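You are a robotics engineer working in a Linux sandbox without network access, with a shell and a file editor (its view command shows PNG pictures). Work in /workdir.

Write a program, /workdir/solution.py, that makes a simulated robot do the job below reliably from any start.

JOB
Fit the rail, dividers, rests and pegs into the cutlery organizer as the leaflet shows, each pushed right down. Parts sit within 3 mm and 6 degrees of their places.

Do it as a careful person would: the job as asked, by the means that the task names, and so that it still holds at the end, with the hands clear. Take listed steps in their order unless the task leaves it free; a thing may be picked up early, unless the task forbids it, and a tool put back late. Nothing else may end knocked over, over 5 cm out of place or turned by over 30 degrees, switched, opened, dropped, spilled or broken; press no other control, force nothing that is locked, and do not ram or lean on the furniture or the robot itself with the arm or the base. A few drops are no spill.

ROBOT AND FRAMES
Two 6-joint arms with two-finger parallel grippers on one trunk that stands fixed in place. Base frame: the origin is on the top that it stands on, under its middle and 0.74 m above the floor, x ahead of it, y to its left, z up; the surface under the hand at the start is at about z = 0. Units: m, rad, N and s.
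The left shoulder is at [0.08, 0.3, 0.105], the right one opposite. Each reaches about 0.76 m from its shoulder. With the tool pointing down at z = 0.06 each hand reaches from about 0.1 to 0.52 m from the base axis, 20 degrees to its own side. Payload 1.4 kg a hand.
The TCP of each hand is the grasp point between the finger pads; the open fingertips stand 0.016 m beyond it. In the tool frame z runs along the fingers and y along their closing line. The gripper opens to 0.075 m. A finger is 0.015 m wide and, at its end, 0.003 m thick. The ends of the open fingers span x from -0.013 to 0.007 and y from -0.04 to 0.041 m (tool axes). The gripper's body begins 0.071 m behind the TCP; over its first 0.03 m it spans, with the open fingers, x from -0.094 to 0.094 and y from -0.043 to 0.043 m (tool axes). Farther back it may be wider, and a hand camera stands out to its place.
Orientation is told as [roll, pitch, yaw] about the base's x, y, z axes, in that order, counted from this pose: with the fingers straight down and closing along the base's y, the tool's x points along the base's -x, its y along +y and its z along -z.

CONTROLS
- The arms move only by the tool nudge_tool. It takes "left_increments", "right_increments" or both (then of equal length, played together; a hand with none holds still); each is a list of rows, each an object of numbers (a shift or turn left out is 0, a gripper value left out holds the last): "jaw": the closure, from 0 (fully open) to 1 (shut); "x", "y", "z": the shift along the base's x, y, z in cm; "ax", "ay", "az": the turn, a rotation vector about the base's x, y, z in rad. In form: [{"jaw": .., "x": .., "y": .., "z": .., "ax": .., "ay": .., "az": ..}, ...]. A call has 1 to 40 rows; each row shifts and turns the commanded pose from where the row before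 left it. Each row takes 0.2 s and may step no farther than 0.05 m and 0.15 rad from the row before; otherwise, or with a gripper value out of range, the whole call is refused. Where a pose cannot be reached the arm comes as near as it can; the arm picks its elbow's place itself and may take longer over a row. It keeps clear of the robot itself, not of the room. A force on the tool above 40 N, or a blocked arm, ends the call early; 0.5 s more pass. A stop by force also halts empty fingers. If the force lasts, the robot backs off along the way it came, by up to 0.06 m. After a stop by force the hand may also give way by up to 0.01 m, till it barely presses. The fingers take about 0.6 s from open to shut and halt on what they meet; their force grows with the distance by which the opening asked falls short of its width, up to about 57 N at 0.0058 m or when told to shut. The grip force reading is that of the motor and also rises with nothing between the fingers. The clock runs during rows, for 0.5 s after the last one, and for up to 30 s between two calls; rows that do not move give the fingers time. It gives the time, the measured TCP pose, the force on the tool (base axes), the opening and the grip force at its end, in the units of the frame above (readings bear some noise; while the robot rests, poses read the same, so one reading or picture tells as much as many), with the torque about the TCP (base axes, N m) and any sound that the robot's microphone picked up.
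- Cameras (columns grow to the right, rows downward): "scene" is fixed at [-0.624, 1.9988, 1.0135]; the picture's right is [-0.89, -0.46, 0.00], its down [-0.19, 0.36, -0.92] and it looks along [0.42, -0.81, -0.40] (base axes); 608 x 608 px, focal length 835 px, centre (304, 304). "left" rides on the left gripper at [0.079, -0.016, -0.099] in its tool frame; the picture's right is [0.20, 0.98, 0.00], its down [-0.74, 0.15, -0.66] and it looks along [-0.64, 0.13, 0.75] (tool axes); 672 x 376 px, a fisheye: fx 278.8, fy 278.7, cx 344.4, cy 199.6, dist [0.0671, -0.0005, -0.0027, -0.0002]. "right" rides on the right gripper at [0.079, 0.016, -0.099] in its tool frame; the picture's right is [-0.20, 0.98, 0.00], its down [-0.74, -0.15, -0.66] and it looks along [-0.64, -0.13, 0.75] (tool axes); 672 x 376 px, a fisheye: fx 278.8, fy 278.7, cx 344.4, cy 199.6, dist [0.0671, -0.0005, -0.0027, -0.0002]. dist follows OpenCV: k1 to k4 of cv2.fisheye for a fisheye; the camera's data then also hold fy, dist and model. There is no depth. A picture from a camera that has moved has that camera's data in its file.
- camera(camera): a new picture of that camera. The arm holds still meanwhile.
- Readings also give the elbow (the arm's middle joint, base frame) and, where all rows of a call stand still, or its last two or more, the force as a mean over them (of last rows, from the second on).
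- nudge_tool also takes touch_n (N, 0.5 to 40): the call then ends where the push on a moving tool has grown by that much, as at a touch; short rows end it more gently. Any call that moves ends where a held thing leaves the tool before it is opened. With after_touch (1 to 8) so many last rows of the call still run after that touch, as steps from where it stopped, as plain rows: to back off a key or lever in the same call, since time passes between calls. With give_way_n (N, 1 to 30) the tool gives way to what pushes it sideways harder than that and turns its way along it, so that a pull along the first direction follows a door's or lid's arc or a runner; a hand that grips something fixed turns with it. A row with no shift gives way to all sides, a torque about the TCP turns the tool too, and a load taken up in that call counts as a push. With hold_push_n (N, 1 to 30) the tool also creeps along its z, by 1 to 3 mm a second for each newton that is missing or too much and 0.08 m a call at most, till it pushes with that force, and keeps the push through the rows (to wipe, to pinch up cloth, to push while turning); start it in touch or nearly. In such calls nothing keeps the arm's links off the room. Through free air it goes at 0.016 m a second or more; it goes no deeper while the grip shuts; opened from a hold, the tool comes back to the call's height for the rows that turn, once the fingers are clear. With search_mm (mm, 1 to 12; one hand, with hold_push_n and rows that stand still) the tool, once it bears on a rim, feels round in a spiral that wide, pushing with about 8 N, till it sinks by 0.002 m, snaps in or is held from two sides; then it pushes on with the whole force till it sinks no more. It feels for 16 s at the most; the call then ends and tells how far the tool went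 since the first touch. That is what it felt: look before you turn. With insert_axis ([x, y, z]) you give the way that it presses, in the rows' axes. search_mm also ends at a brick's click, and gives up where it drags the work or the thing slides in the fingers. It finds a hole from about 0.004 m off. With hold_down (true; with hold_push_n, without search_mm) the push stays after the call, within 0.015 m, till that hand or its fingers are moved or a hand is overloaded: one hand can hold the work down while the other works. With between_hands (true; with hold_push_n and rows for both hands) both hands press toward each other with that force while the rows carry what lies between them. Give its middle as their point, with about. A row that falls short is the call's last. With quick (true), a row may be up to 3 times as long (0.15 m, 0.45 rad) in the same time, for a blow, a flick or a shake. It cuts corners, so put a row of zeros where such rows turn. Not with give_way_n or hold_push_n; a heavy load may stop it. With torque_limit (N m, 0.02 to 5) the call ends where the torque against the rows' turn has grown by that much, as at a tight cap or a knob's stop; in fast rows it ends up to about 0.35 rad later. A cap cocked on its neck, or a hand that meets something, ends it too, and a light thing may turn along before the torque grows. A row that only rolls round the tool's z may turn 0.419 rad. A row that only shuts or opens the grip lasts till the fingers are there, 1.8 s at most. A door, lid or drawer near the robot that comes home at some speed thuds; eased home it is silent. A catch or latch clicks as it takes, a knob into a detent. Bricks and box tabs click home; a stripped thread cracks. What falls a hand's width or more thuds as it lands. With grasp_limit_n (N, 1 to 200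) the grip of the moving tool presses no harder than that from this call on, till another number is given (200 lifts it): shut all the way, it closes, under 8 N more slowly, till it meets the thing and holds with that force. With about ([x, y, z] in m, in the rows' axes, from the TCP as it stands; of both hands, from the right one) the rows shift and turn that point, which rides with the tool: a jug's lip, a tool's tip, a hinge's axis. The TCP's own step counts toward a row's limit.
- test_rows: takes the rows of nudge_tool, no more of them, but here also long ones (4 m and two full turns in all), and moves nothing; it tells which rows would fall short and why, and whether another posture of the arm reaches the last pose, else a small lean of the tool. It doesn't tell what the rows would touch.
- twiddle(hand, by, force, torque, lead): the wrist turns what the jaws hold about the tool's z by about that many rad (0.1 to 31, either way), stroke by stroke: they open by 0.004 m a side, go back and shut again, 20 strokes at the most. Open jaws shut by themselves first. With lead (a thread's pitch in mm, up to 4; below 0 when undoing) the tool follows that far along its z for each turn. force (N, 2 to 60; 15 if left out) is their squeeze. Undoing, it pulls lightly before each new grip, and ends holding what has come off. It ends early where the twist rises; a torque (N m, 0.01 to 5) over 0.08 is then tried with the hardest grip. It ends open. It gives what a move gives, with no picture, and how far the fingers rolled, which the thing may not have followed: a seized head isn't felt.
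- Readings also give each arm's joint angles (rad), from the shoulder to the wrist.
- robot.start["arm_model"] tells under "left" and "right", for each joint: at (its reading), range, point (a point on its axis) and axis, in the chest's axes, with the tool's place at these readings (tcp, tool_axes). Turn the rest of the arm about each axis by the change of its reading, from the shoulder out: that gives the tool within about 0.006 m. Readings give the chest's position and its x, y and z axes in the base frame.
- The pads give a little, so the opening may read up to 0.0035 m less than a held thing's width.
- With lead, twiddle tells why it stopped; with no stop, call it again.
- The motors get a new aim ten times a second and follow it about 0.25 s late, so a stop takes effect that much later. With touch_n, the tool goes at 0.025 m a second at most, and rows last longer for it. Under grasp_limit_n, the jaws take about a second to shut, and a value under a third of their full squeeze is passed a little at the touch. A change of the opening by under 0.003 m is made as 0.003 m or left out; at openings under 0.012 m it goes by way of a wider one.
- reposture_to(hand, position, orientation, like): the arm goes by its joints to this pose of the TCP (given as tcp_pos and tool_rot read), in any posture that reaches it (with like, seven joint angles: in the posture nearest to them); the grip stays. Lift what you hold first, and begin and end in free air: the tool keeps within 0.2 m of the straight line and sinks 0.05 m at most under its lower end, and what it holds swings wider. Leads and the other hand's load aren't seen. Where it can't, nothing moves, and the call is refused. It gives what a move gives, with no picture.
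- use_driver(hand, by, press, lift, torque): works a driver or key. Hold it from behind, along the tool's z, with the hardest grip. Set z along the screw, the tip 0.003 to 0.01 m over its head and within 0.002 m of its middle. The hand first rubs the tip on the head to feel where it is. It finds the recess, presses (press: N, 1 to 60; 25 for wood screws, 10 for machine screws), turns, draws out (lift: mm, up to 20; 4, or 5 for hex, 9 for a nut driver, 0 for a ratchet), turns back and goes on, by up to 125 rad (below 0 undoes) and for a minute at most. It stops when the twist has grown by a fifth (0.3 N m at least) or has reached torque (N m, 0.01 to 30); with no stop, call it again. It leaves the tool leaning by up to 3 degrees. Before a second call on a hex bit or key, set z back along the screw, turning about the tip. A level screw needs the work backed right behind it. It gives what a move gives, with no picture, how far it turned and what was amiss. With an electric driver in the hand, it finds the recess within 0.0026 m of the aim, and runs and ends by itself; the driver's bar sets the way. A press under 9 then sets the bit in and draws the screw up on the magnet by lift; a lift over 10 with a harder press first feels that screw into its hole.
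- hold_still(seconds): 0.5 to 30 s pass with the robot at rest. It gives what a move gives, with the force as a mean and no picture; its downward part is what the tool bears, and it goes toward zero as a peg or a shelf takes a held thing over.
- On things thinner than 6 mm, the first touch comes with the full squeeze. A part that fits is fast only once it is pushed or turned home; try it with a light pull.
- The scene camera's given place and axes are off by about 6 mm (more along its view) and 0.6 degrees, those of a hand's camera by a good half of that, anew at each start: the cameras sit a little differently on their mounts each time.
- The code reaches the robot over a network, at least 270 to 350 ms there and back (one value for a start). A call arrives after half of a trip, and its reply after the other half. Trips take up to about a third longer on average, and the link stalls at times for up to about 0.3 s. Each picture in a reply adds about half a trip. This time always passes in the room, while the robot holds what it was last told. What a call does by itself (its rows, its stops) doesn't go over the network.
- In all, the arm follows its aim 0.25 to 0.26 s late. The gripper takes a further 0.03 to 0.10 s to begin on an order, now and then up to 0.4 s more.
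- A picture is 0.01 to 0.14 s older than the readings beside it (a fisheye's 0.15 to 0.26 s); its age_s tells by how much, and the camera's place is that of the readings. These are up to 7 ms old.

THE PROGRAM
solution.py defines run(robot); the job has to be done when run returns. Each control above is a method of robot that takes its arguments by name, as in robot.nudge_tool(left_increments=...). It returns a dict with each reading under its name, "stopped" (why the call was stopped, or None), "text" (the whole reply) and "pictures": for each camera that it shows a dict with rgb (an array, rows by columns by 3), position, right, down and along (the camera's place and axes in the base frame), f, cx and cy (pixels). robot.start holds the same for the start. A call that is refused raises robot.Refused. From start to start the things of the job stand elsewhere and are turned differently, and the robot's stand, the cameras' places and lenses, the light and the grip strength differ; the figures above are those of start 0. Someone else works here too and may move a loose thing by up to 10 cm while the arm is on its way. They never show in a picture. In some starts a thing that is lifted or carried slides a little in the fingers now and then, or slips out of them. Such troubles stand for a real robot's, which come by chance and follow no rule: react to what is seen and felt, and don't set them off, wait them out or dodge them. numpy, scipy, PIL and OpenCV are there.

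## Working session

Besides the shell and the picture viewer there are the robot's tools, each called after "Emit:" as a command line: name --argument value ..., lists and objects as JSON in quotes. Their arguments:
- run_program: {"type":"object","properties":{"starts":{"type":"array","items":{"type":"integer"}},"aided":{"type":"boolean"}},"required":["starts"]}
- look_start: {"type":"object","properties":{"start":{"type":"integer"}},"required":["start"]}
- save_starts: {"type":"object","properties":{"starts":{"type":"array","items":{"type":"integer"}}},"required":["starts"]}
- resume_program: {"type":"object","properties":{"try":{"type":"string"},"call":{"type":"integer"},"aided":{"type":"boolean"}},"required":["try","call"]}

Start 0 reads:
time: 0.0
left_tcp_pos: [0.3964, 0.2971, 0.132]
left_tool_rot: [-0.007, 0.005, 0.005]
left_ft_force: [-1.7, 0.1, -0.7]
left_moment: [-0.02, -0.01, -0.02]
left_gripper_width: 0.0751
left_grasp_force: 0.2
left_joint angles: [0.003, 0.435, 0.0, 1.269, 1.445, 1.564, 0.009]
left_elbow: [0.1912, 0.299, 0.3449]
right_tcp_pos: [0.3993, -0.2972, 0.1311]
right_tool_rot: [0.005, -0.007, -0.005]
right_ft_force: [-0.6, 0.9, -0.6]
right_moment: [0.01, 0.03, -0.01]
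right_gripper_width: 0.0751
right_grasp_force: 0.0
right_joint angles: [0.005, 0.433, 0.0, 1.271, 1.431, 1.566, 0.009]
right_elbow: [0.191, -0.2991, 0.3451]
chest position: [-0.0, -0.0002, 0.1049]
chest axes: [[1.0, 0.0, 0.0], [0.0, 1.0, 0.0], [0.0, 0.0, 1.0]]
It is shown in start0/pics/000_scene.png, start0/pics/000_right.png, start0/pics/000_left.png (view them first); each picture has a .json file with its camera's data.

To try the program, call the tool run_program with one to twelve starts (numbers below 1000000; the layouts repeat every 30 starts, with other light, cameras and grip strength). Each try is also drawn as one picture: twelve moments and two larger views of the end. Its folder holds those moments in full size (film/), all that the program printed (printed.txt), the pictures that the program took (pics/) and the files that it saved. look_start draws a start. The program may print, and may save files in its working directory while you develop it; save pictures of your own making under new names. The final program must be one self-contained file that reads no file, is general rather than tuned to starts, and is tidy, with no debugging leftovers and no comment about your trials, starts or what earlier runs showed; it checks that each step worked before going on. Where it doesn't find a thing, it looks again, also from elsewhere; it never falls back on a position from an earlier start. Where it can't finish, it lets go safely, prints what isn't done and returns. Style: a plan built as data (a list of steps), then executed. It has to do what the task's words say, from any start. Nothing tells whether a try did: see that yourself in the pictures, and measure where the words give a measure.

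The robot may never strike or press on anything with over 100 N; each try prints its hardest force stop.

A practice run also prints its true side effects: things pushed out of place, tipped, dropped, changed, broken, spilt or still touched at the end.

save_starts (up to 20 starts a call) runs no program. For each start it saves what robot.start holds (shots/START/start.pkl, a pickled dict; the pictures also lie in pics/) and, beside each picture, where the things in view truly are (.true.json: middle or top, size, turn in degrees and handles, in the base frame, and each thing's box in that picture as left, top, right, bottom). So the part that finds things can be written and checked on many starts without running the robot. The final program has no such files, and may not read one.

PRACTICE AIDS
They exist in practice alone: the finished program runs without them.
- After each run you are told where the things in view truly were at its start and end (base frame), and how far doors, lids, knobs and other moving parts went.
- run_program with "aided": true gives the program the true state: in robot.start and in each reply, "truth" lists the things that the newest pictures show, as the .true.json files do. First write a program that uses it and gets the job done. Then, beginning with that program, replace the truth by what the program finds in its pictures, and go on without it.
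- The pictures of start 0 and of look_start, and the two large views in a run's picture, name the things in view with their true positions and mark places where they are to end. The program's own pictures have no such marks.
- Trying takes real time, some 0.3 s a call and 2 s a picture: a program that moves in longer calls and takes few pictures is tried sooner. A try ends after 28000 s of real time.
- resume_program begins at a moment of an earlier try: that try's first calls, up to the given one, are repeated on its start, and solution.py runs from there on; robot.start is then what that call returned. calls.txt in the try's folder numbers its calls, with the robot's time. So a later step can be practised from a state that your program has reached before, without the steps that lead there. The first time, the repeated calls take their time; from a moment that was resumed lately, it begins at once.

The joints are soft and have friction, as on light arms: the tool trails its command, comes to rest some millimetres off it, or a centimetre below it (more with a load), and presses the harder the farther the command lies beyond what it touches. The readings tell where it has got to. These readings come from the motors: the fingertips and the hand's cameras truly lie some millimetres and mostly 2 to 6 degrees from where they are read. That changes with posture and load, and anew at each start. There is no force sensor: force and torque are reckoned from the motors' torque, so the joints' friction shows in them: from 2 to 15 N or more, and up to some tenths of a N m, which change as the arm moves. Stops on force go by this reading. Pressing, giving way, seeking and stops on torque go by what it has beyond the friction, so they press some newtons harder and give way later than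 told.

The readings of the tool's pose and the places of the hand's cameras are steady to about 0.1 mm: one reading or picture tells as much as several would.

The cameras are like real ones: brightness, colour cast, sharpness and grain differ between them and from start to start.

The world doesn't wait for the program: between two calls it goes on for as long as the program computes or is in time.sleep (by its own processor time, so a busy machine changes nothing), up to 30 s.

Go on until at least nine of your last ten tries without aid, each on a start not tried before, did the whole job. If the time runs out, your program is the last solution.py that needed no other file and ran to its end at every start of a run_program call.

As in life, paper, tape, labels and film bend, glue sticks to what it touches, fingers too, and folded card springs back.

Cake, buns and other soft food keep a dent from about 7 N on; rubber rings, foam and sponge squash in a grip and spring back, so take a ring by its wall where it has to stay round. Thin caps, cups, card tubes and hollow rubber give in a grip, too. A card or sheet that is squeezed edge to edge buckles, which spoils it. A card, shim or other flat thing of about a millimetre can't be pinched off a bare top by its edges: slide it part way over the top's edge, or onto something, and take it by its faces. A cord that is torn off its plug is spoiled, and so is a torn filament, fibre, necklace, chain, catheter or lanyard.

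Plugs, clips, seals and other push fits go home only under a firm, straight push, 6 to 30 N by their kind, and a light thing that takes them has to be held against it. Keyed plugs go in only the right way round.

```bash
cd /workdir; ls -laR . | head -50; nproc; free -g; python3 -c "import cv2, scipy, numpy; print(cv2.__version__, scipy.__version__, numpy.__version__)"; pip list 2>/dev/null
```

```text
.:
total 16
drwxr-xr-x  4 agent agent 4096 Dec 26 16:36 .
drwxr-xr-x 22 root  root  4096 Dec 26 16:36 ..
drwxr-xr-x  2 agent agent 4096 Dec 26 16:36 pics
drwxr-xr-x  3 agent agent 4096 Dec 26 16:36 start0

./pics:
total 8
drwxr-xr-x 2 agent agent 4096 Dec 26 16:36 .
drwxr-xr-x 4 agent agent 4096 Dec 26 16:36 ..

./start0:
total 12
drwxr-xr-x 3 agent agent 4096 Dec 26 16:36 .
drwxr-xr-x 4 agent agent 4096 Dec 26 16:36 ..
drwxr-xr-x 2 agent agent 4096 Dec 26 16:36 pics

./start0/pics:
total 1256
drwxr-xr-x 2 agent agent   4096 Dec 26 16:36 .
drwxr-xr-x 3 agent agent   4096 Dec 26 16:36 ..
-rw-r--r-- 1 agent agent    275 Jan  1  1970 000_left.json
-rw-r--r-- 1 agent agent 369901 Jan  1  1970 000_left.png
-rw-r--r-- 1 agent agent    276 Jan  1  1970 000_right.json
-rw-r--r-- 1 agent agent 333248 Jan  1  1970 000_right.png
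-rw-r--r-- 1 agent agent    198 Jan  1  1970 000_scene.json
-rw-r--r-- 1 agent agent 555274 Jan  1  1970 000_scene.png
2
               total        used        free      shared  buff/cache   available
Mem:               3           0           3           0           0           3
Swap:              0           0           0
4.12.0 1.16.1 2.3.5
```

View /workdir/start0/pics/000_scene.png

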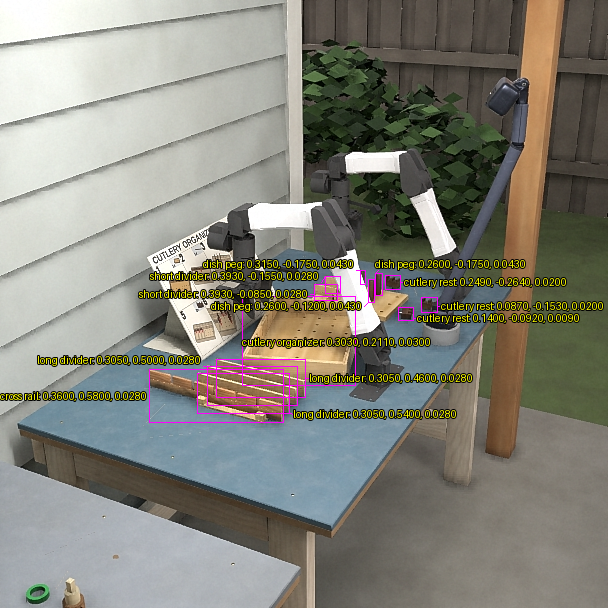

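View /workdir/start0/pics/000_right.png

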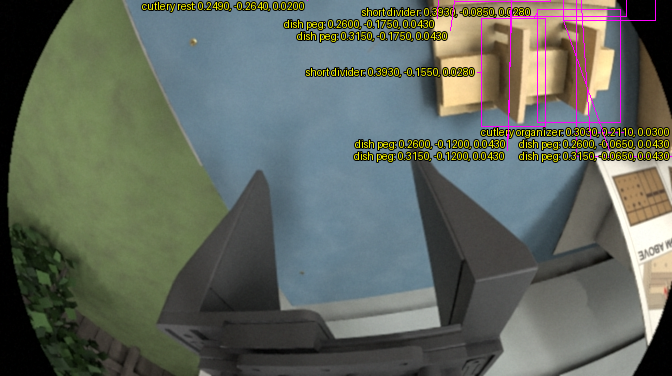

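View /workdir/start0/pics/000_left.png

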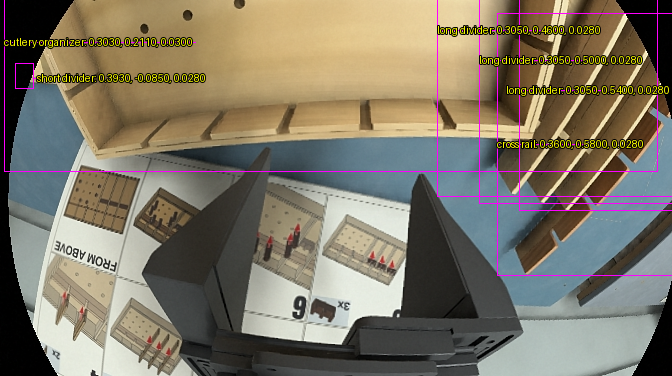

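Emit:
save_starts --starts '[0,1,2,3,4,5,6,7,8,9,10,11,12,13,14,15,16,17,18,19]'

```text
shots/0: start.pkl, pics/000_scene.true.json, pics/000_right.true.json, pics/000_left.true.json
shots/1: start.pkl, pics/000_scene.true.json, pics/000_right.true.json, pics/000_left.true.json
shots/2: start.pkl, pics/000_scene.true.json, pics/000_right.true.json, pics/000_left.true.json
shots/3: start.pkl, pics/000_scene.true.json, pics/000_right.true.json, pics/000_left.true.json
shots/4: start.pkl, pics/000_scene.true.json, pics/000_right.true.json, pics/000_left.true.json
shots/5: start.pkl, pics/000_scene.true.json, pics/000_right.true.json, pics/000_left.true.json
shots/6: start.pkl, pics/000_scene.true.json, pics/000_right.true.json, pics/000_left.true.json
shots/7: start.pkl, pics/000_scene.true.json, pics/000_right.true.json, pics/000_left.true.json
shots/8: start.pkl, pics/000_scene.true.json, pics/000_right.true.json, pics/000_left.true.json
shots/9: start.pkl, pics/000_scene.true.json, pics/000_right.true.json, pics/000_left.true.json
shots/10: start.pkl, pics/000_scene.true.json, pics/000_right.true.json, pics/000_left.true.json
shots/11: start.pkl, pics/000_scene.true.json, pics/000_right.true.json, pics/000_left.true.json
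shots/12: start.pkl, pics/000_scene.true.json, pics/000_right.true.json, pics/000_left.true.json
shots/13: start.pkl, pics/000_scene.true.json, pics/000_right.true.json, pics/000_left.true.json
shots/14: start.pkl, pics/000_scene.true.json, pics/000_right.true.json, pics/000_left.true.json
shots/15: start.pkl, pics/000_scene.true.json, pics/000_right.true.json, pics/000_left.true.json
shots/16: start.pkl, pics/000_scene.true.json, pics/000_right.true.json, pics/000_left.true.json
shots/17: start.pkl, pics/000_scene.true.json, pics/000_right.true.json, pics/000_left.true.json
shots/18: start.pkl, pics/000_scene.true.json, pics/000_right.true.json, pics/000_left.true.json
shots/19: start.pkl, pics/000_scene.true.json, pics/000_right.true.json, pics/000_left.true.json
```

```bash
cd /workdir; cat start0/pics/*.json; ls -R shots | head -40
```

```text
{"position": [0.3176, 0.2808, 0.2313], "right": [-0.2075, 0.9783, -0.006], "down": [0.7404, 0.161, 0.6525], "along": [0.6393, 0.1309, -0.7577], "f": 278.8, "cx": 344.4, "cy": 199.6, "fy": 278.7, "dist": [0.0671, -0.0005, -0.0027, -0.0002], "model": "fisheye", "age_s": 0.228}{"position": [0.3203, -0.281, 0.2315], "right": [0.2077, 0.9782, 0.006], "down": [0.7329, -0.1597, 0.6613], "along": [0.6478, -0.1329, -0.7501], "f": 278.8, "cx": 344.4, "cy": 199.6, "fy": 278.7, "dist": [0.0671, -0.0005, -0.0027, -0.0002], "model": "fisheye", "age_s": 0.204}{"position": [-0.624, 1.9988, 1.0135], "right": [-0.8878, -0.4603, 0.0], "down": [-0.1851, 0.3571, -0.9155], "along": [0.4214, -0.8128, -0.4022], "f": 835.2, "cx": 304.0, "cy": 304.0, "age_s": 0.05}shots:
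0
1
10
11
12
13
14
15
16
17
18
19
2
3
4
5
6
7
8
9

shots/0:
pics
start.pkl

shots/0/pics:
000_left.json
000_left.png
000_left.true.json
000_right.json
000_right.png
000_right.true.json
000_scene.json
000_scene.png
000_scene.true.json

shots/1:
pics
start.pkl
```

Emit:
save_starts --starts '[20,21,22,23,24,25,26,27,28,29]'

```text
shots/20: start.pkl, pics/000_scene.true.json, pics/000_right.true.json, pics/000_left.true.json
shots/21: start.pkl, pics/000_scene.true.json, pics/000_right.true.json, pics/000_left.true.json
shots/22: start.pkl, pics/000_scene.true.json, pics/000_right.true.json, pics/000_left.true.json
shots/23: start.pkl, pics/000_scene.true.json, pics/000_right.true.json, pics/000_left.true.json
shots/24: start.pkl, pics/000_scene.true.json, pics/000_right.true.json, pics/000_left.true.json
shots/25: start.pkl, pics/000_scene.true.json, pics/000_right.true.json, pics/000_left.true.json
shots/26: start.pkl, pics/000_scene.true.json, pics/000_right.true.json, pics/000_left.true.json
shots/27: start.pkl, pics/000_scene.true.json, pics/000_right.true.json, pics/000_left.true.json
shots/28: start.pkl, pics/000_scene.true.json, pics/000_right.true.json, pics/000_left.true.json
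shots/29: start.pkl, pics/000_scene.true.json, pics/000_right.true.json, pics/000_left.true.json
```

```bash
cd /workdir; cat shots/0/pics/000_scene.true.json; echo; cat shots/0/pics/000_left.true.json; echo; python3 -c "
import pickle
d=pickle.load(open('shots/0/start.pkl','rb'))
for k,v in d.items():
    if k=='pictures':
        for c,p in v.items(): print(c,{a:(b if a!='rgb' else b.shape) for a,b in p.items()})
    else: print(k,':',v)
"
```

```text
{"time_s": 0.0, "things": [{"name": "cutlery organizer", "centre": [0.303, 0.211, 0.03], "size": [0.382, 0.262, 0.059], "yaw": -73.0, "tilt": 0, "foot_top_z": [0.0, 0.059], "box": [242, 296, 355, 385]}, {"name": "cross rail", "centre": [0.36, 0.58, 0.028], "size": [0.368, 0.006, 0.044], "yaw": 0.0, "tilt": 0, "foot_top_z": [0.006, 0.05], "box": [149, 369, 283, 422]}, {"name": "long divider", "centre": [0.305, 0.54, 0.028], "size": [0.248, 0.006, 0.044], "yaw": 0.0, "tilt": 0, "foot_top_z": [0.006, 0.05], "box": [197, 373, 289, 413]}, {"name": "long divider", "centre": [0.305, 0.5, 0.028], "size": [0.248, 0.006, 0.044], "yaw": 0.0, "tilt": 0, "foot_top_z": [0.006, 0.05], "box": [207, 366, 297, 405]}, {"name": "long divider", "centre": [0.305, 0.46, 0.028], "size": [0.248, 0.006, 0.044], "yaw": 0.0, "tilt": 0, "foot_top_z": [0.006, 0.05], "box": [216, 359, 305, 397]}, {"name": "short divider", "centre": [0.393, -0.085, 0.028], "size": [0.073, 0.006, 0.044], "yaw": 0.0, "tilt": 0, "foot_top_z": [0.006, 0.05], "box": [314, 284, 337, 300]}, {"name": "short divider", "centre": [0.393, -0.155, 0.028], "size": [0.073, 0.006, 0.044], "yaw": 0.0, "tilt": 0, "foot_top_z": [0.006, 0.05], "box": [325, 276, 340, 293]}, {"name": "dish peg", "centre": [0.26, -0.065, 0.043], "size": [0.018, 0.018, 0.076], "yaw": -90.0, "tilt": 0, "foot_top_z":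 [0.006, 0.081]}, {"name": "dish peg", "centre": [0.26, -0.12, 0.043], "size": [0.018, 0.018, 0.076], "yaw": -90.0, "tilt": 0, "foot_top_z": [0.006, 0.081], "box": [368, 279, 374, 302]}, {"name": "dish peg", "centre": [0.26, -0.175, 0.043], "size": [0.018, 0.018, 0.076], "yaw": -90.0, "tilt": 0, "foot_top_z": [0.006, 0.081], "box": [375, 273, 382, 295]}, {"name": "dish peg", "centre": [0.315, -0.065, 0.043], "size": [0.018, 0.018, 0.076], "yaw": -90.0, "tilt": 0, "foot_top_z": [0.006, 0.081]}, {"name": "dish peg", "centre": [0.315, -0.12, 0.043], "size": [0.018, 0.018, 0.076], "yaw": -90.0, "tilt": 0, "foot_top_z": [0.006, 0.081]}, {"name": "dish peg", "centre": [0.315, -0.175, 0.043], "size": [0.018, 0.018, 0.076], "yaw": -90.0, "tilt": 0, "foot_top_z": [0.006, 0.081], "box": [360, 270, 365, 284]}, {"name": "cutlery rest", "centre": [0.14, -0.092, 0.009], "size": [0.046, 0.018, 0.04], "yaw": -75.0, "tilt": 90, "foot_top_z": [0.0, 0.018], "box": [398, 307, 413, 320]}, {"name": "cutlery rest", "centre": [0.087, -0.153, 0.02], "size": [0.046, 0.018, 0.04], "yaw": 177.0, "tilt": 0, "foot_top_z": [0.0, 0.04], "box": [421, 297, 437, 312]}, {"name": "cutlery rest", "centre": [0.249, -0.264, 0.02], "size": [0.046, 0.018, 0.04], "yaw": -14.0, "tilt": 0, "foot_top_z": [0.0, 0.04], "box": [385, 275, 400, 289]}]}
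{"time_s": 0.0, "things": [{"name": "cutlery organizer", "centre": [0.303, 0.211, 0.03], "size": [0.382, 0.262, 0.059], "yaw": -73.0, "tilt": 0, "foot_top_z": [0.0, 0.059], "box": [4, -88, 657, 171]}, {"name": "cross rail", "centre": [0.36, 0.58, 0.028], "size": [0.368, 0.006, 0.044], "yaw": 0.0, "tilt": 0, "foot_top_z": [0.006, 0.05], "box": [497, 13, 684, 275]}, {"name": "long divider", "centre": [0.305, 0.54, 0.028], "size": [0.248, 0.006, 0.044], "yaw": 0.0, "tilt": 0, "foot_top_z": [0.006, 0.05], "box": [519, -25, 686, 210]}, {"name": "long divider", "centre": [0.305, 0.5, 0.028], "size": [0.248, 0.006, 0.044], "yaw": 0.0, "tilt": 0, "foot_top_z": [0.006, 0.05], "box": [479, -79, 686, 203]}, {"name": "long divider", "centre": [0.305, 0.46, 0.028], "size": [0.248, 0.006, 0.044], "yaw": 0.0, "tilt": 0, "foot_top_z": [0.006, 0.05], "box": [437, -131, 686, 196]}, {"name": "short divider", "centre": [0.393, -0.085, 0.028], "size": [0.073, 0.006, 0.044], "yaw": 0.0, "tilt": 0, "foot_top_z": [0.006, 0.05], "box": [15, 63, 33, 88]}, {"name": "short divider", "centre": [0.393, -0.155, 0.028], "size": [0.073, 0.006, 0.044], "yaw": 0.0, "tilt": 0, "foot_top_z": [0.006, 0.05]}, {"name": "dish peg", "centre": [0.26, -0.065, 0.043], "size": [0.018, 0.018, 0.076], "yaw": -90.0, "tilt": 0, "foot_top_z": [0.006, 0.081]}, {"name": "dish peg", "centre": [0.26, -0.12, 0.043], "size": [0.018, 0.018, 0.076], "yaw": -90.0, "tilt": 0, "foot_top_z": [0.006, 0.081]}, {"name": "dish peg", "centre": [0.26, -0.175, 0.043], "size": [0.018, 0.018, 0.076], "yaw": -90.0, "tilt": 0, "foot_top_z": [0.006, 0.081]}, {"name": "dish peg", "centre": [0.315, -0.065, 0.043], "size": [0.018, 0.018, 0.076], "yaw": -90.0, "tilt": 0, "foot_top_z": [0.006, 0.081]}, {"name": "dish peg", "centre": [0.315, -0.12, 0.043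], "size": [0.018, 0.018, 0.076], "yaw": -90.0, "tilt": 0, "foot_top_z": [0.006, 0.081]}, {"name": "dish peg", "centre": [0.315, -0.175, 0.043], "size": [0.018, 0.018, 0.076], "yaw": -90.0, "tilt": 0, "foot_top_z": [0.006, 0.081]}, {"name": "cutlery rest", "centre": [0.14, -0.092, 0.009], "size": [0.046, 0.018, 0.04], "yaw": -75.0, "tilt": 90, "foot_top_z": [0.0, 0.018]}, {"name": "cutlery rest", "centre": [0.087, -0.153, 0.02], "size": [0.046, 0.018, 0.04], "yaw": 177.0, "tilt": 0, "foot_top_z": [0.0, 0.04]}, {"name": "cutlery rest", "centre": [0.249, -0.264, 0.02], "size": [0.046, 0.018, 0.04], "yaw": -14.0, "tilt": 0, "foot_top_z": [0.0, 0.04]}]}
stopped : None
text : time: 0.0
left_tcp_pos: [0.3964, 0.2971, 0.132]
left_tool_rot: [-0.007, 0.005, 0.005]
left_ft_force: [-1.7, 0.1, -0.7]
left_moment: [-0.02, -0.01, -0.02]
left_gripper_width: 0.0751
left_grasp_force: 0.2
left_joint angles: [0.003, 0.435, 0.0, 1.269, 1.445, 1.564, 0.009]
left_elbow: [0.1912, 0.299, 0.3449]
right_tcp_pos: [0.3993, -0.2972, 0.1311]
right_tool_rot: [0.005, -0.007, -0.005]
right_ft_force: [-0.6, 0.9, -0.6]
right_moment: [0.01, 0.03, -0.01]
right_gripper_width: 0.0751
right_grasp_force: 0.0
right_joint angles: [0.005, 0.433, 0.0, 1.271, 1.431, 1.566, 0.009]
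right_elbow: [0.191, -0.2991, 0.3451]
chest position: [-0.0, -0.0002, 0.1049]
chest axes: [[1.0, 0.0, 0.0], [0.0, 1.0, 0.0], [0.0, 0.0, 1.0]]
time : 0.0
left_tcp_pos : [0.3964, 0.2971, 0.132]
left_tool_rot : [-0.007, 0.005, 0.005]
left_ft_force : [-1.7, 0.1, -0.7]
left_moment : [-0.02, -0.01, -0.02]
left_gripper_width : 0.0751
left_grasp_force : 0.2
left_joint angles : [0.003, 0.435, 0.0, 1.269, 1.445, 1.564, 0.009]
left_elbow : [0.1912, 0.299, 0.3449]
right_tcp_pos : [0.3993, -0.2972, 0.1311]
right_tool_rot : [0.005, -0.007, -0.005]
right_ft_force : [-0.6, 0.9, -0.6]
right_moment : [0.01, 0.03, -0.01]
right_gripper_width : 0.0751
right_grasp_force : 0.0
right_joint angles : [0.005, 0.433, 0.0, 1.271, 1.431, 1.566, 0.009]
right_elbow : [0.191, -0.2991, 0.3451]
chest position : [-0.0, -0.0002, 0.1049]
chest axes : [[1.0, 0.0, 0.0], [0.0, 1.0, 0.0], [0.0, 0.0, 1.0]]
scene {'position': array([-0.624 ,  1.9988,  1.0135]), 'right': array([-0.8878, -0.4603,  0.    ]), 'down': array([-0.1851,  0.3571, -0.9155]), 'along': array([ 0.4214, -0.8128, -0.4022]), 'f': 835.2, 'cx': 304.0, 'cy': 304.0, 'age_s': 0.05, 'rgb': (608, 608, 3)}
right {'position': array([ 0.3203, -0.281 ,  0.2315]), 'right': array([0.2077, 0.9782, 0.006 ]), 'down': array([ 0.7329, -0.1597,  0.6613]), 'along': array([ 0.6478, -0.1329, -0.7501]), 'f': 278.8, 'cx': 344.4, 'cy': 199.6, 'fy': 278.7, 'dist': array([ 0.0671, -0.0005, -0.0027, -0.0002]), 'model': 'fisheye', 'age_s': 0.204, 'rgb': (376, 672, 3)}
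left {'position': array([0.3176, 0.2808, 0.2313]), 'right': array([-0.2075,  0.9783, -0.006 ]), 'down': array([0.7404, 0.161 , 0.6525]), 'along': array([ 0.6393,  0.1309, -0.7577]), 'f': 278.8, 'cx': 344.4, 'cy': 199.6, 'fy': 278.7, 'dist': array([ 0.0671, -0.0005, -0.0027, -0.0002]), 'model': 'fisheye', 'age_s': 0.228, 'rgb': (376, 672, 3)}
arm_model : {'left': {'at': [0.00384, 0.43371, 0.0, 1.26833, 1.44461, 1.56399, 0.00873], 'range': [[-2.58309, 3.01942], [-1.53589, 2.05949], [0.0, 0.0], [0.03491, 3.05433], [-1.53589, 1.53589], [0.03491, 3.10669], [-2.05949, 2.05949]], 'point': [[0.06, 0.3, -0.0409], [0.08, 0.2999, 0.0], [0.08, 0.2999, 0.0], [0.191, 0.2995, 0.2396], [0.4417, 0.2985, 0.267], [0.4808, 0.2984, 0.1928], [0.4412, 0.2983, 0.1577]], 'axis': [[0.0, 0.0, -1.0], [0.0038, 1.0, 0.0], [0.0, 0.0, 0.0], [0.0038, 1.0, 0.0], [0.0038, 1.0, 0.0], [1.0, -0.0038, -0.005], [0.005, 0.0068, 1.0]], 'slides': [False, False, False, False, False, False, False], 'tcp': [0.3965, 0.2972, 0.0269], 'tool_axes': [[-1.0, -0.0049, 0.005], [-0.005, 1.0, -0.0068], [-0.005, -0.0068, -1.0]]}, 'right': {'at': [0.00436, 0.43337, 0.0, 1.27077, 1.43082, 1.56608, 0.00925], 'range': [[-2.58309, 3.01942], [-1.53589, 2.05949], [0.0, 0.0], [0.03491, 3.05433], [-1.53589, 1.53589], [0.03491, 3.10669], [-2.05949, 2.05949]], 'point': [[0.06, -0.3, -0.0409], [0.08, -0.2999, 0.0], [0.08, -0.2999, 0.0], [0.1908, -0.2994, 0.2396], [0.4416, -0.2983, 0.2665], [0.4816, -0.2981, 0.1928], [0.4424, -0.2982, 0.1572]], 'axis': [[0.0, 0.0, 1.0], [-0.0044, 1.0, 0.0], [0.0, 0.0, 0.0], [-0.0044, 1.0, 0.0], [-0.0044, 1.0, 0.0], [-1.0, -0.0044, -0.0067], [0.0067, 0.0047, -1.0]], 'slides': [False, False, False, False, False, False, False], 'tcp': [0.3992, -0.2973, 0.0259], 'tool_axes': [[-1.0, 0.0048, -0.0066], [0.0047,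 1.0, 0.0048], [0.0067, 0.0047, -1.0]]}}
```

```bash
cd /workdir; python3 -c "
import json
for s in range(30):
    seen={}
    for c in ['scene','left','right']:
        for t in json.load(open(f'shots/{s}/pics/000_{c}.true.json'))['things']:
            seen[(t['name'],tuple(t['centre']))]=t
    print('---',s, json.load(open(f'shots/{s}/pics/000_scene.json'))['position'])
    by={}
    for (n,c),t in seen.items(): by.setdefault(n,[]).append(t)
    for n,l in by.items():
        print(' ',n[:9],' '.join('(%.3f %.3f %d%s)'%(t['centre'][0],t['centre'][1],t['yaw'],' T%d'%t['tilt'] if t['tilt'] else '') for t in (l if n!='dish peg' else [l[0],l[-1]])), len(l) if n=='dish peg' else '', l[0]['size'] if n in('cutlery organizer',) else '')
" | head -120
```

```text
--- 0 [-0.624, 1.9988, 1.0135]
  cutlery o (0.303 0.211 -73)  [0.382, 0.262, 0.059]
  cross rai (0.360 0.580 0)  
  long divi (0.305 0.540 0) (0.305 0.500 0) (0.305 0.460 0)  
  short div (0.393 -0.085 0) (0.393 -0.155 0)  
  dish peg (0.260 -0.065 -90) (0.315 -0.175 -90) 6 
  cutlery r (0.140 -0.092 -75 T90) (0.087 -0.153 177) (0.249 -0.264 -14)  
--- 1 [-0.3778, -0.7621, 0.9164]
  cutlery o (0.330 0.299 91)  [0.382, 0.262, 0.059]
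  cross rai (0.360 0.680 0)  
  long divi (0.305 0.640 0) (0.305 0.600 0) (0.305 0.560 0)  
  short div (0.393 0.015 0) (0.393 -0.055 0)  
  dish peg (0.260 0.035 -90) (0.315 -0.075 -90) 6 
  cutlery r (0.140 0.182 13) (0.112 0.054 -101) (0.049 -0.120 75)  
--- 2 [-0.0732, 1.0258, 0.6632]
  cutlery o (0.280 -0.050 -5)  [0.382, 0.262, 0.059]
  cross rai (0.360 0.280 0)  
  long divi (0.305 0.240 0) (0.305 0.200 0) (0.305 0.160 0)  
  short div (0.393 -0.385 0) (0.393 -0.455 0)  
  dish peg (0.260 -0.365 -90) (0.315 -0.475 -90) 6 
  cutlery r (0.193 -0.295 -169 T90) (0.200 -0.420 -90) (0.181 -0.589 -93)  
--- 3 [-0.2506, 0.5457, 0.5095]
  cutlery o (0.304 -0.179 -87)  [0.382, 0.262, 0.059]
  cross rai (0.360 0.180 0)  
  long divi (0.305 0.140 0) (0.305 0.100 0) (0.305 0.060 0)  
  short div (0.393 -0.485 0) (0.393 -0.555 0)  
  dish peg (0.260 -0.465 -90) (0.315 -0.575 -90) 6 
  cutlery r (0.135 -0.419 -154) (0.106 -0.615 -155) (0.196 -0.674 17)  
--- 4 [-0.3181, 0.5627, 0.5277]
  cutlery o (0.326 -0.191 82)  [0.382, 0.262, 0.059]
  cross rai (0.360 0.180 0)  
  long divi (0.305 0.140 0) (0.305 0.100 0) (0.305 0.060 0)  
  short div (0.393 -0.485 0) (0.393 -0.555 0)  
  dish peg (0.260 -0.465 -90) (0.315 -0.575 -90) 6 
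  cutlery r (0.152 -0.457 63) (0.016 -0.426 -123) (0.016 -0.561 -34)  
--- 5 [-0.1966, 0.6615, 0.4035]
  cutlery o (0.333 -0.186 -92)  [0.382, 0.262, 0.059]
  cross rai (0.360 0.180 0)  
  long divi (0.305 0.140 0) (0.305 0.100 0) (0.305 0.060 0)  
  short div (0.393 -0.485 0) (0.393 -0.555 0)  
  dish peg (0.260 -0.465 -90) (0.315 -0.575 -90) 6 
  cutlery r (0.140 -0.436 87 T90) (0.037 -0.468 150) (0.058 -0.542 -48)  
--- 6 [-0.2089, 1.8135, 0.5046]
  cutlery o (0.331 0.260 -91)  [0.382, 0.262, 0.059]
  cross rai (0.360 0.630 0)  
  long divi (0.307 0.589 0) (0.305 0.550 0) (0.305 0.510 0)  
  short div (0.393 -0.035 0) (0.393 -0.105 0)  
  dish peg (0.260 -0.015 -90) (0.315 -0.125 -90) 6 
  cutlery r (0.095 -0.087 114) (0.139 -0.198 -149)  
  leaflet (0.605 0.236 -91)  
--- 7 [-0.0844, 0.1697, 1.1413]
  cutlery o (0.322 0.320 -81)  [0.382, 0.262, 0.059]
  cross rai (0.360 0.680 0)  
  long divi (0.305 0.640 0) (0.305 0.600 0) (0.305 0.560 0)  
  short div (0.393 0.015 0) (0.393 -0.055 0)  
  dish peg (0.260 0.035 -90) (0.315 -0.075 -90) 6 
  cutlery r (0.154 0.051 58) (0.200 -0.020 -90) (0.268 -0.166 57)  
--- 8 [-0.5829, -0.868, 0.5685]
  cutlery o (0.281 0.112 -99)  [0.382, 0.262, 0.059]
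  cross rai (0.360 0.480 0)  
  long divi (0.305 0.440 0) (0.305 0.400 0) (0.305 0.360 0)  
  short div (0.393 -0.185 0) (0.393 -0.255 0)  
  dish peg (0.260 -0.165 -90) (0.315 -0.275 -90) 6 
  cutlery r (0.120 -0.149 -106) (0.299 -0.360 -143)  
  leaflet (0.571 0.142 -92)  
--- 9 [-0.4969, 0.7777, 0.4868]
  cutlery o (0.279 0.290 -95)  [0.382, 0.262, 0.059]
  cross rai (0.360 0.680 0)  
  long divi (0.305 0.640 0) (0.305 0.600 0) (0.305 0.560 0)  
  short div (0.393 0.015 0) (0.393 -0.055 0)  
  dish peg (0.260 0.035 -90) (0.315 -0.075 -90) 6 
  cutlery r (0.200 0.040 -90) (0.093 -0.027 159) (0.202 -0.169 -28)  
--- 10 [0.0002, 0.178, 1.1238]
  cutlery o (0.309 0.089 76)  [0.382, 0.262, 0.059]
  cross rai (0.360 0.480 0)  
  long divi (0.305 0.440 0) (0.305 0.400 0) (0.305 0.360 0)  
  short div (0.393 -0.185 0) (0.393 -0.255 0)  
  dish peg (0.260 -0.165 -90) (0.315 -0.275 -90) 6 
  cutlery r (0.013 -0.120 58) (0.200 -0.220 -90) (0.273 -0.368 46)  
--- 11 [-0.3867, 0.9123, 0.459]
  cutlery o (0.275 0.243 -91)  [0.382, 0.262, 0.059]
  cross rai (0.310 0.630 0)  
  long divi (0.255 0.590 0) (0.255 0.550 0) (0.255 0.510 0)  
  short div (0.343 -0.035 0) (0.343 -0.105 0)  
  dish peg (0.210 -0.015 -90) (0.265 -0.125 -90) 6 
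  cutlery r (-0.033 0.113 119) (0.097 -0.018 -97 T90)  
  leaflet (0.550 0.290 -89)  
--- 12 [-0.0837, 0.0229, 0.6352]
  cutlery o (0.316 0.219 -85)  [0.382, 0.262, 0.059]
  cross rai (0.360 0.580 0)  
  long divi (0.305 0.540 0) (0.305 0.500 0) (0.305 0.460 0)  
  short div (0.393 -0.085 0) (0.393 -0.155 0)  
  dish peg (0.260 -0.065 -90) (0.315 -0.175 -90) 6 
  cutlery r (0.196 -0.004 -20 T90) (0.163 -0.103 83) (0.277 -0.266 160)  
--- 13 [0.0208, 1.0546, 0.4194]
  cutlery o (0.307 0.194 -85)  [0.382, 0.262, 0.059]
  cross rai (0.360 0.580 0)  
  long divi (0.305 0.540 0) (0.305 0.500 0) (0.305 0.460 0)  
  short div (0.393 -0.085 0) (0.393 -0.155 0)  
  dish peg (0.260 -0.065 -90) (0.315 -0.175 -90) 6 
  cutlery r (0.071 0.058 -13) (0.200 -0.120 -90) (0.244 -0.235 -117)  
--- 14 [-1.5057, -2.3071, 0.7134]
  cutlery o (0.271 -0.185 -93)  [0.382, 0.262, 0.059]
  cross rai (0.360 0.180 0)  
  long divi (0.305 0.140 0) (0.305 0.100 0) (0.305 0.060 0)  
  short div (0.393 -0.485 0) (0.393 -0.555 0)  
  dish peg (0.260 -0.465 -90) (0.315 -0.575 -90) 5 
  cutlery r (0.068 -0.422 7) (0.052 -0.565 105) (0.269 -0.667 -124)  
  leaflet (0.571 -0.100 -95)  
--- 15 [-0.9152, -0.9718, 0.7871]
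  cutlery o (0.315 0.315 97)  [0.382, 0.262, 0.059]
  cross rai (0.360 0.680 0)  
  long divi (0.305 0.640 0) (0.305 0.600 0) (0.305 0.560 0)  
  short div (0.393 0.015 0) (0.393 -0.055 0)  
  dish peg (0.260 0.035 -90) (0.315 -0.075 -90) 6 
  cutlery r (0.031 0.112 151) (0.200 -0.020 -90) (0.093 -0.016 -5)  
--- 16 [-0.3253, 0.833, 0.5231]
  cutlery o (0.267 0.205 -92)  [0.382, 0.262, 0.059]
  cross rai (0.360 0.580 0)  
  long divi (0.305 0.540 0) (0.305 0.500 0) (0.305 0.460 0)  Exception ignored on flushing sys.stdout:
BrokenPipeError: [Errno 32] Broken pipe
```

```bash
cd /workdir; python3 -c "
import cv2,numpy as np
ims=[cv2.imread(f'shots/{s}/pics/000_scene.png') for s in range(6)]
cv2.imwrite('pics/a.png',np.vstack([np.hstack(ims[:3]),np.hstack(ims[3:])]))
"
```

```text
(no output)
```

View /workdir/pics/a.png

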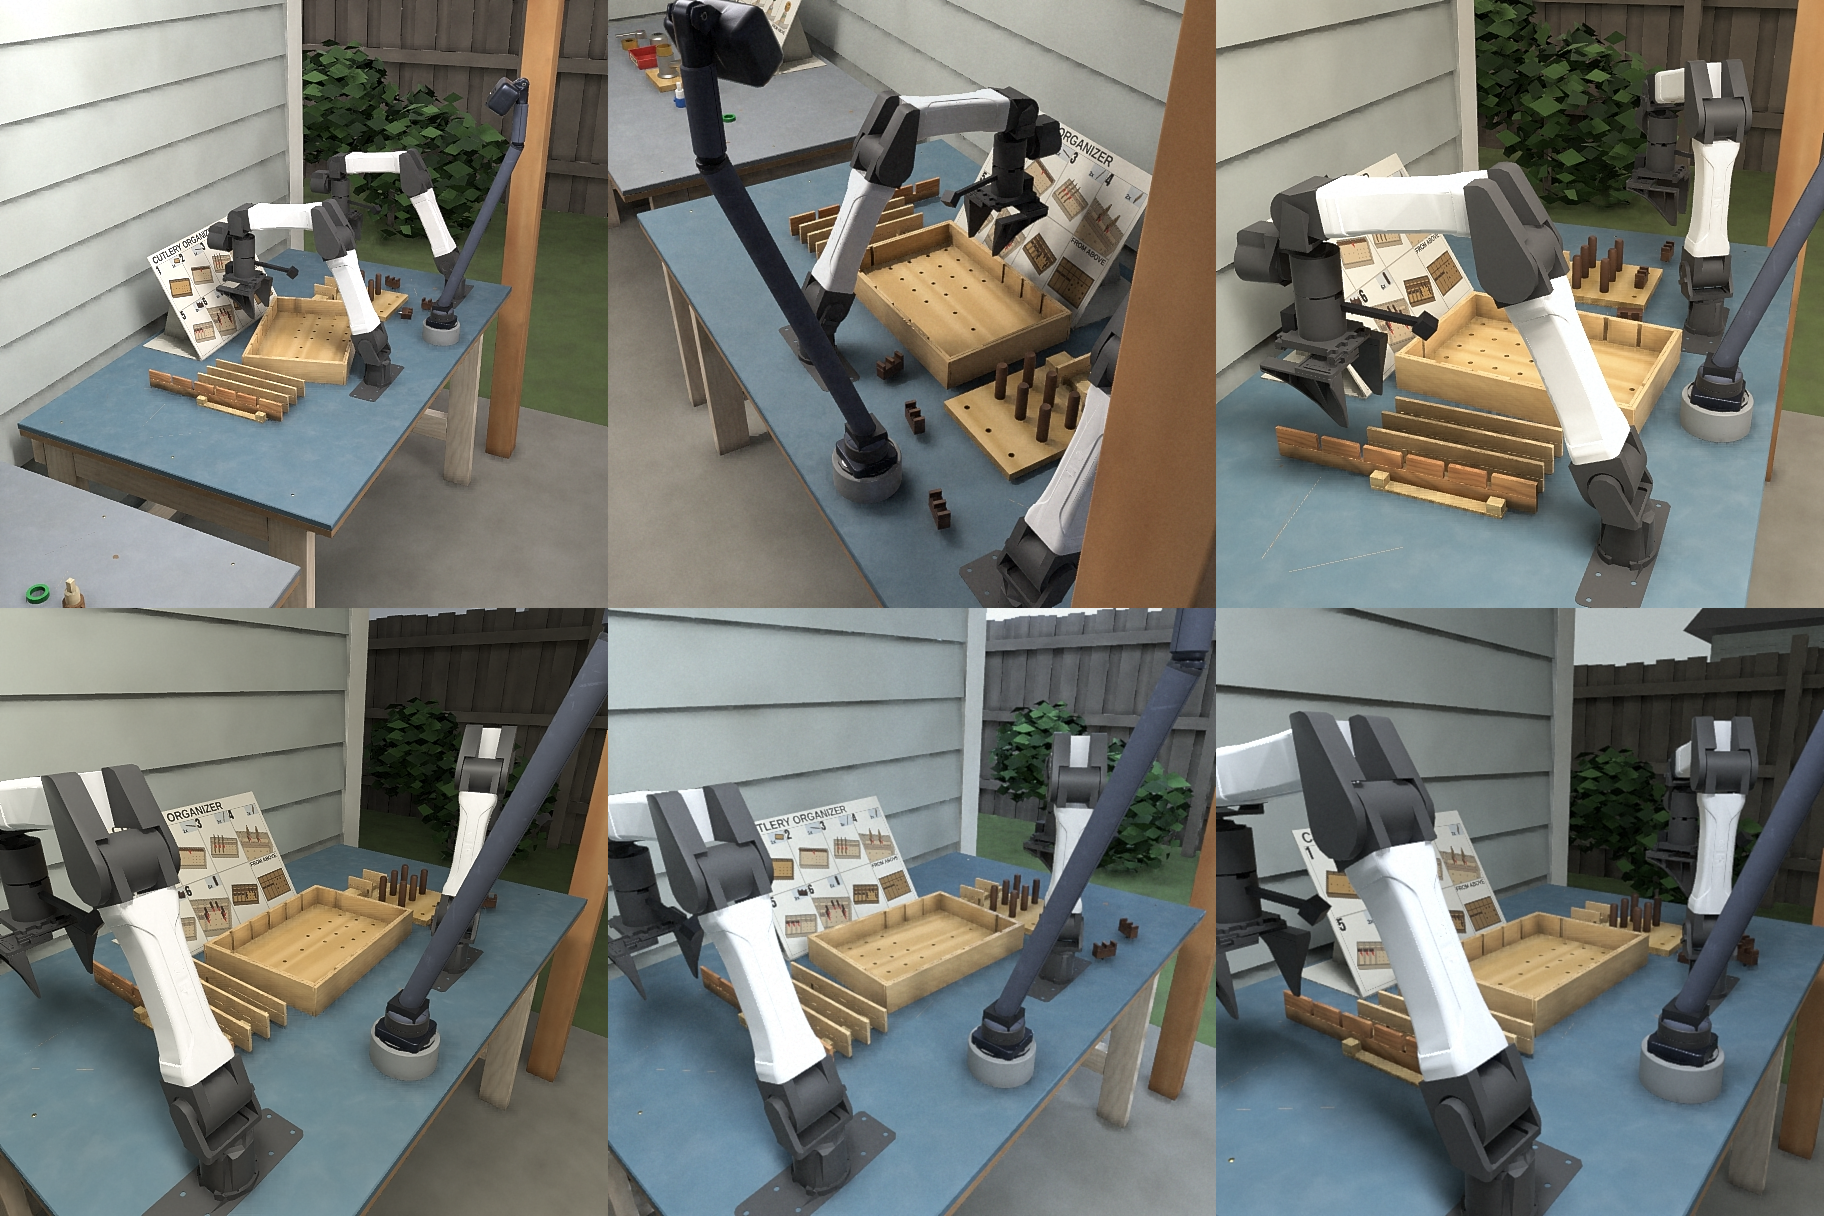

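```bash
cd /workdir; python3 -c "
import json
for s in range(30):
    seen={}
    for c in ['scene','left','right']:
        for t in json.load(open(f'shots/{s}/pics/000_{c}.true.json'))['things']:
            seen[(t['name'],tuple(t['centre']))]=t
    by={}
    for (n,c),t in seen.items(): by.setdefault(n,[]).append(t)
    f=lambda t:'(%.3f %.3f %d%s)'%(t['centre'][0],t['centre'][1],t['yaw'],' T%d'%t['tilt'] if t['tilt'] else '')
    print(s,'org',*map(f,by.get('cutlery organizer',[])),'rail',*map(f,by.get('cross rail',[])),'sh',f(by['short divider'][0]) if 'short divider' in by else None,'rests',*map(f,by.get('cutlery rest',[])),'leaf',*map(f,by.get('leaflet',[])), [n for n in by if n not in ('cutlery organizer','cross rail','short divider','long divider','cutlery rest','leaflet','dish peg')])
"; python3 -c "
import json
for t in json.load(open('/workdir/shots/6/pics/000_scene.true.json'))['things']:
  if t['name']=='leaflet': print(t)
"
```

```text
0 org (0.303 0.211 -73) rail (0.360 0.580 0) sh (0.393 -0.085 0) rests (0.140 -0.092 -75 T90) (0.087 -0.153 177) (0.249 -0.264 -14) leaf []
1 org (0.330 0.299 91) rail (0.360 0.680 0) sh (0.393 0.015 0) rests (0.140 0.182 13) (0.112 0.054 -101) (0.049 -0.120 75) leaf []
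2 org (0.280 -0.050 -5) rail (0.360 0.280 0) sh (0.393 -0.385 0) rests (0.193 -0.295 -169 T90) (0.200 -0.420 -90) (0.181 -0.589 -93) leaf []
3 org (0.304 -0.179 -87) rail (0.360 0.180 0) sh (0.393 -0.485 0) rests (0.135 -0.419 -154) (0.106 -0.615 -155) (0.196 -0.674 17) leaf []
4 org (0.326 -0.191 82) rail (0.360 0.180 0) sh (0.393 -0.485 0) rests (0.152 -0.457 63) (0.016 -0.426 -123) (0.016 -0.561 -34) leaf []
5 org (0.333 -0.186 -92) rail (0.360 0.180 0) sh (0.393 -0.485 0) rests (0.140 -0.436 87 T90) (0.037 -0.468 150) (0.058 -0.542 -48) leaf []
6 org (0.331 0.260 -91) rail (0.360 0.630 0) sh (0.393 -0.035 0) rests (0.095 -0.087 114) (0.139 -0.198 -149) leaf (0.605 0.236 -91) []
7 org (0.322 0.320 -81) rail (0.360 0.680 0) sh (0.393 0.015 0) rests (0.154 0.051 58) (0.200 -0.020 -90) (0.268 -0.166 57) leaf []
8 org (0.281 0.112 -99) rail (0.360 0.480 0) sh (0.393 -0.185 0) rests (0.120 -0.149 -106) (0.299 -0.360 -143) leaf (0.571 0.142 -92) []
9 org (0.279 0.290 -95) rail (0.360 0.680 0) sh (0.393 0.015 0) rests (0.200 0.040 -90) (0.093 -0.027 159) (0.202 -0.169 -28) leaf []
10 org (0.309 0.089 76) rail (0.360 0.480 0) sh (0.393 -0.185 0) rests (0.013 -0.120 58) (0.200 -0.220 -90) (0.273 -0.368 46) leaf []
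11 org (0.275 0.243 -91) rail (0.310 0.630 0) sh (0.343 -0.035 0) rests (-0.033 0.113 119) (0.097 -0.018 -97 T90) leaf (0.550 0.290 -89) []
12 org (0.316 0.219 -85) rail (0.360 0.580 0) sh (0.393 -0.085 0) rests (0.196 -0.004 -20 T90) (0.163 -0.103 83) (0.277 -0.266 160) leaf []
13 org (0.307 0.194 -85) rail (0.360 0.580 0) sh (0.393 -0.085 0) rests (0.071 0.058 -13) (0.200 -0.120 -90) (0.244 -0.235 -117) leaf []
14 org (0.271 -0.185 -93) rail (0.360 0.180 0) sh (0.393 -0.485 0) rests (0.068 -0.422 7) (0.052 -0.565 105) (0.269 -0.667 -124) leaf (0.571 -0.100 -95) []
15 org (0.315 0.315 97) rail (0.360 0.680 0) sh (0.393 0.015 0) rests (0.031 0.112 151) (0.200 -0.020 -90) (0.093 -0.016 -5) leaf []
16 org (0.267 0.205 -92) rail (0.360 0.580 0) sh (0.393 -0.085 0) rests (0.200 -0.060 -90) (0.149 -0.136 162) (0.080 -0.146 -22) leaf []
17 org (0.344 0.195 -94) rail (0.360 0.580 0) sh (0.393 -0.085 0) rests (0.161 -0.059 137 T27) (0.148 -0.149 165) (0.261 -0.323 -80) leaf []
18 org (0.325 0.003 -86) rail (0.360 0.380 0) sh (0.393 -0.285 0) rests (0.004 -0.121 80) (0.193 -0.480 -177) leaf (0.601 -0.016 -90) []
19 org (0.291 0.159 -95) rail (0.360 0.530 0) sh (0.393 -0.135 0) rests (0.200 -0.110 -90) (0.077 -0.059 -124) (0.238 -0.337 -153) leaf []
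20 org (0.337 0.300 -94) rail (0.360 0.680 0) sh (0.393 0.015 0) rests (0.009 0.121 -34) (0.200 -0.020 -90) (0.104 -0.037 -59) leaf []
21 org (0.294 0.119 -102) rail (0.360 0.480 0) sh (0.393 -0.185 0) rests (0.036 -0.080 38) (0.119 -0.132 -177) (0.239 -0.400 174) leaf []
22 org (0.313 0.095 -95) rail (0.360 0.480 0) sh (0.393 -0.185 0) rests (0.129 -0.169 -57 T90) (0.025 -0.093 26) (0.264 -0.388 -155) leaf []
23 org (0.293 -0.241 -91) rail (0.310 0.130 0) sh (0.343 -0.535 0) rests (0.017 -0.458 -93) (0.150 -0.570 -90) (-0.008 -0.629 163) leaf []
24 org (0.334 0.313 -85) rail (0.360 0.680 0) sh (0.393 0.015 0) rests (0.113 0.174 -163) (0.054 0.115 39) (0.087 -0.116 -64) leaf []
25 org (0.325 0.111 -89) rail (0.360 0.480 0) sh (0.393 -0.185 0) rests (0.243 -0.106 175 T90) (0.114 -0.149 80) (0.326 -0.390 -129) leaf []
26 org (0.331 0.180 -89) rail (0.360 0.530 0) sh (0.393 -0.135 0) rests (0.124 -0.032 -59) (0.122 -0.138 151) (0.146 -0.252 64) leaf []
27 org (0.330 0.261 -92) rail (0.360 0.630 0) sh (0.393 -0.035 0) rests (0.142 0.051 -125) (0.130 -0.090 110 T90) (0.000 -0.103 136) leaf []
28 org (0.335 0.186 -89) rail (0.360 0.580 0) sh (0.393 -0.085 0) rests (0.085 -0.056 149) (0.061 -0.138 -16) (0.233 -0.272 59) leaf []
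29 org (0.271 -0.205 -89) rail (0.360 0.180 0) sh (0.393 -0.485 0) rests (0.061 -0.470 -20) (0.200 -0.520 -90) (0.242 -0.647 0 T90) leaf []
{'name': 'leaflet', 'centre': [0.605, 0.236, 0.133], 'size': [0.42, 0.193, 0.265], 'yaw': -91.0, 'tilt': 0, 'foot_top_z': [0.0, 0.265], 'box': [105, 194, 270, 358]}
```

Emit:
look_start --start 2

```text
time: 0.0
left_tcp_pos: [0.3988, 0.2973, 0.1322]
left_tool_rot: [-0.003, -0.003, 0.005]
left_ft_force: [-0.2, 0.4, -0.1]
left_moment: [-0.02, 0.02, 0.03]
left_gripper_width: 0.075
left_grasp_force: 0.0
left_joint angles: [0.005, 0.435, 0.0, 1.264, 1.44, 1.567, 0.01]
left_elbow: [0.1911, 0.2991, 0.3441]
right_tcp_pos: [0.1582, -0.5392, 0.1312]
right_tool_rot: [-0.005, 0.005, -0.005]
right_ft_force: [0.4, -0.6, -0.5]
right_moment: [0.01, 0.04, -0.03]
right_gripper_width: 0.075
right_grasp_force: 0.0
right_joint angles: [-1.03, 0.023, 0.0, 1.78, 1.337, 1.578, -1.025]
right_elbow: [0.0731, -0.322, 0.3691]
chest position: [-0.0, -0.0002, 0.105]
chest axes: [[1.0, 0.0, 0.0], [0.0, 1.0, 0.0], [0.0, 0.0, 1.0]]
pictures: runs/003_start2/pics/000_scene.png, runs/003_start2/pics/000_right.png, runs/003_start2/pics/000_left.png
```

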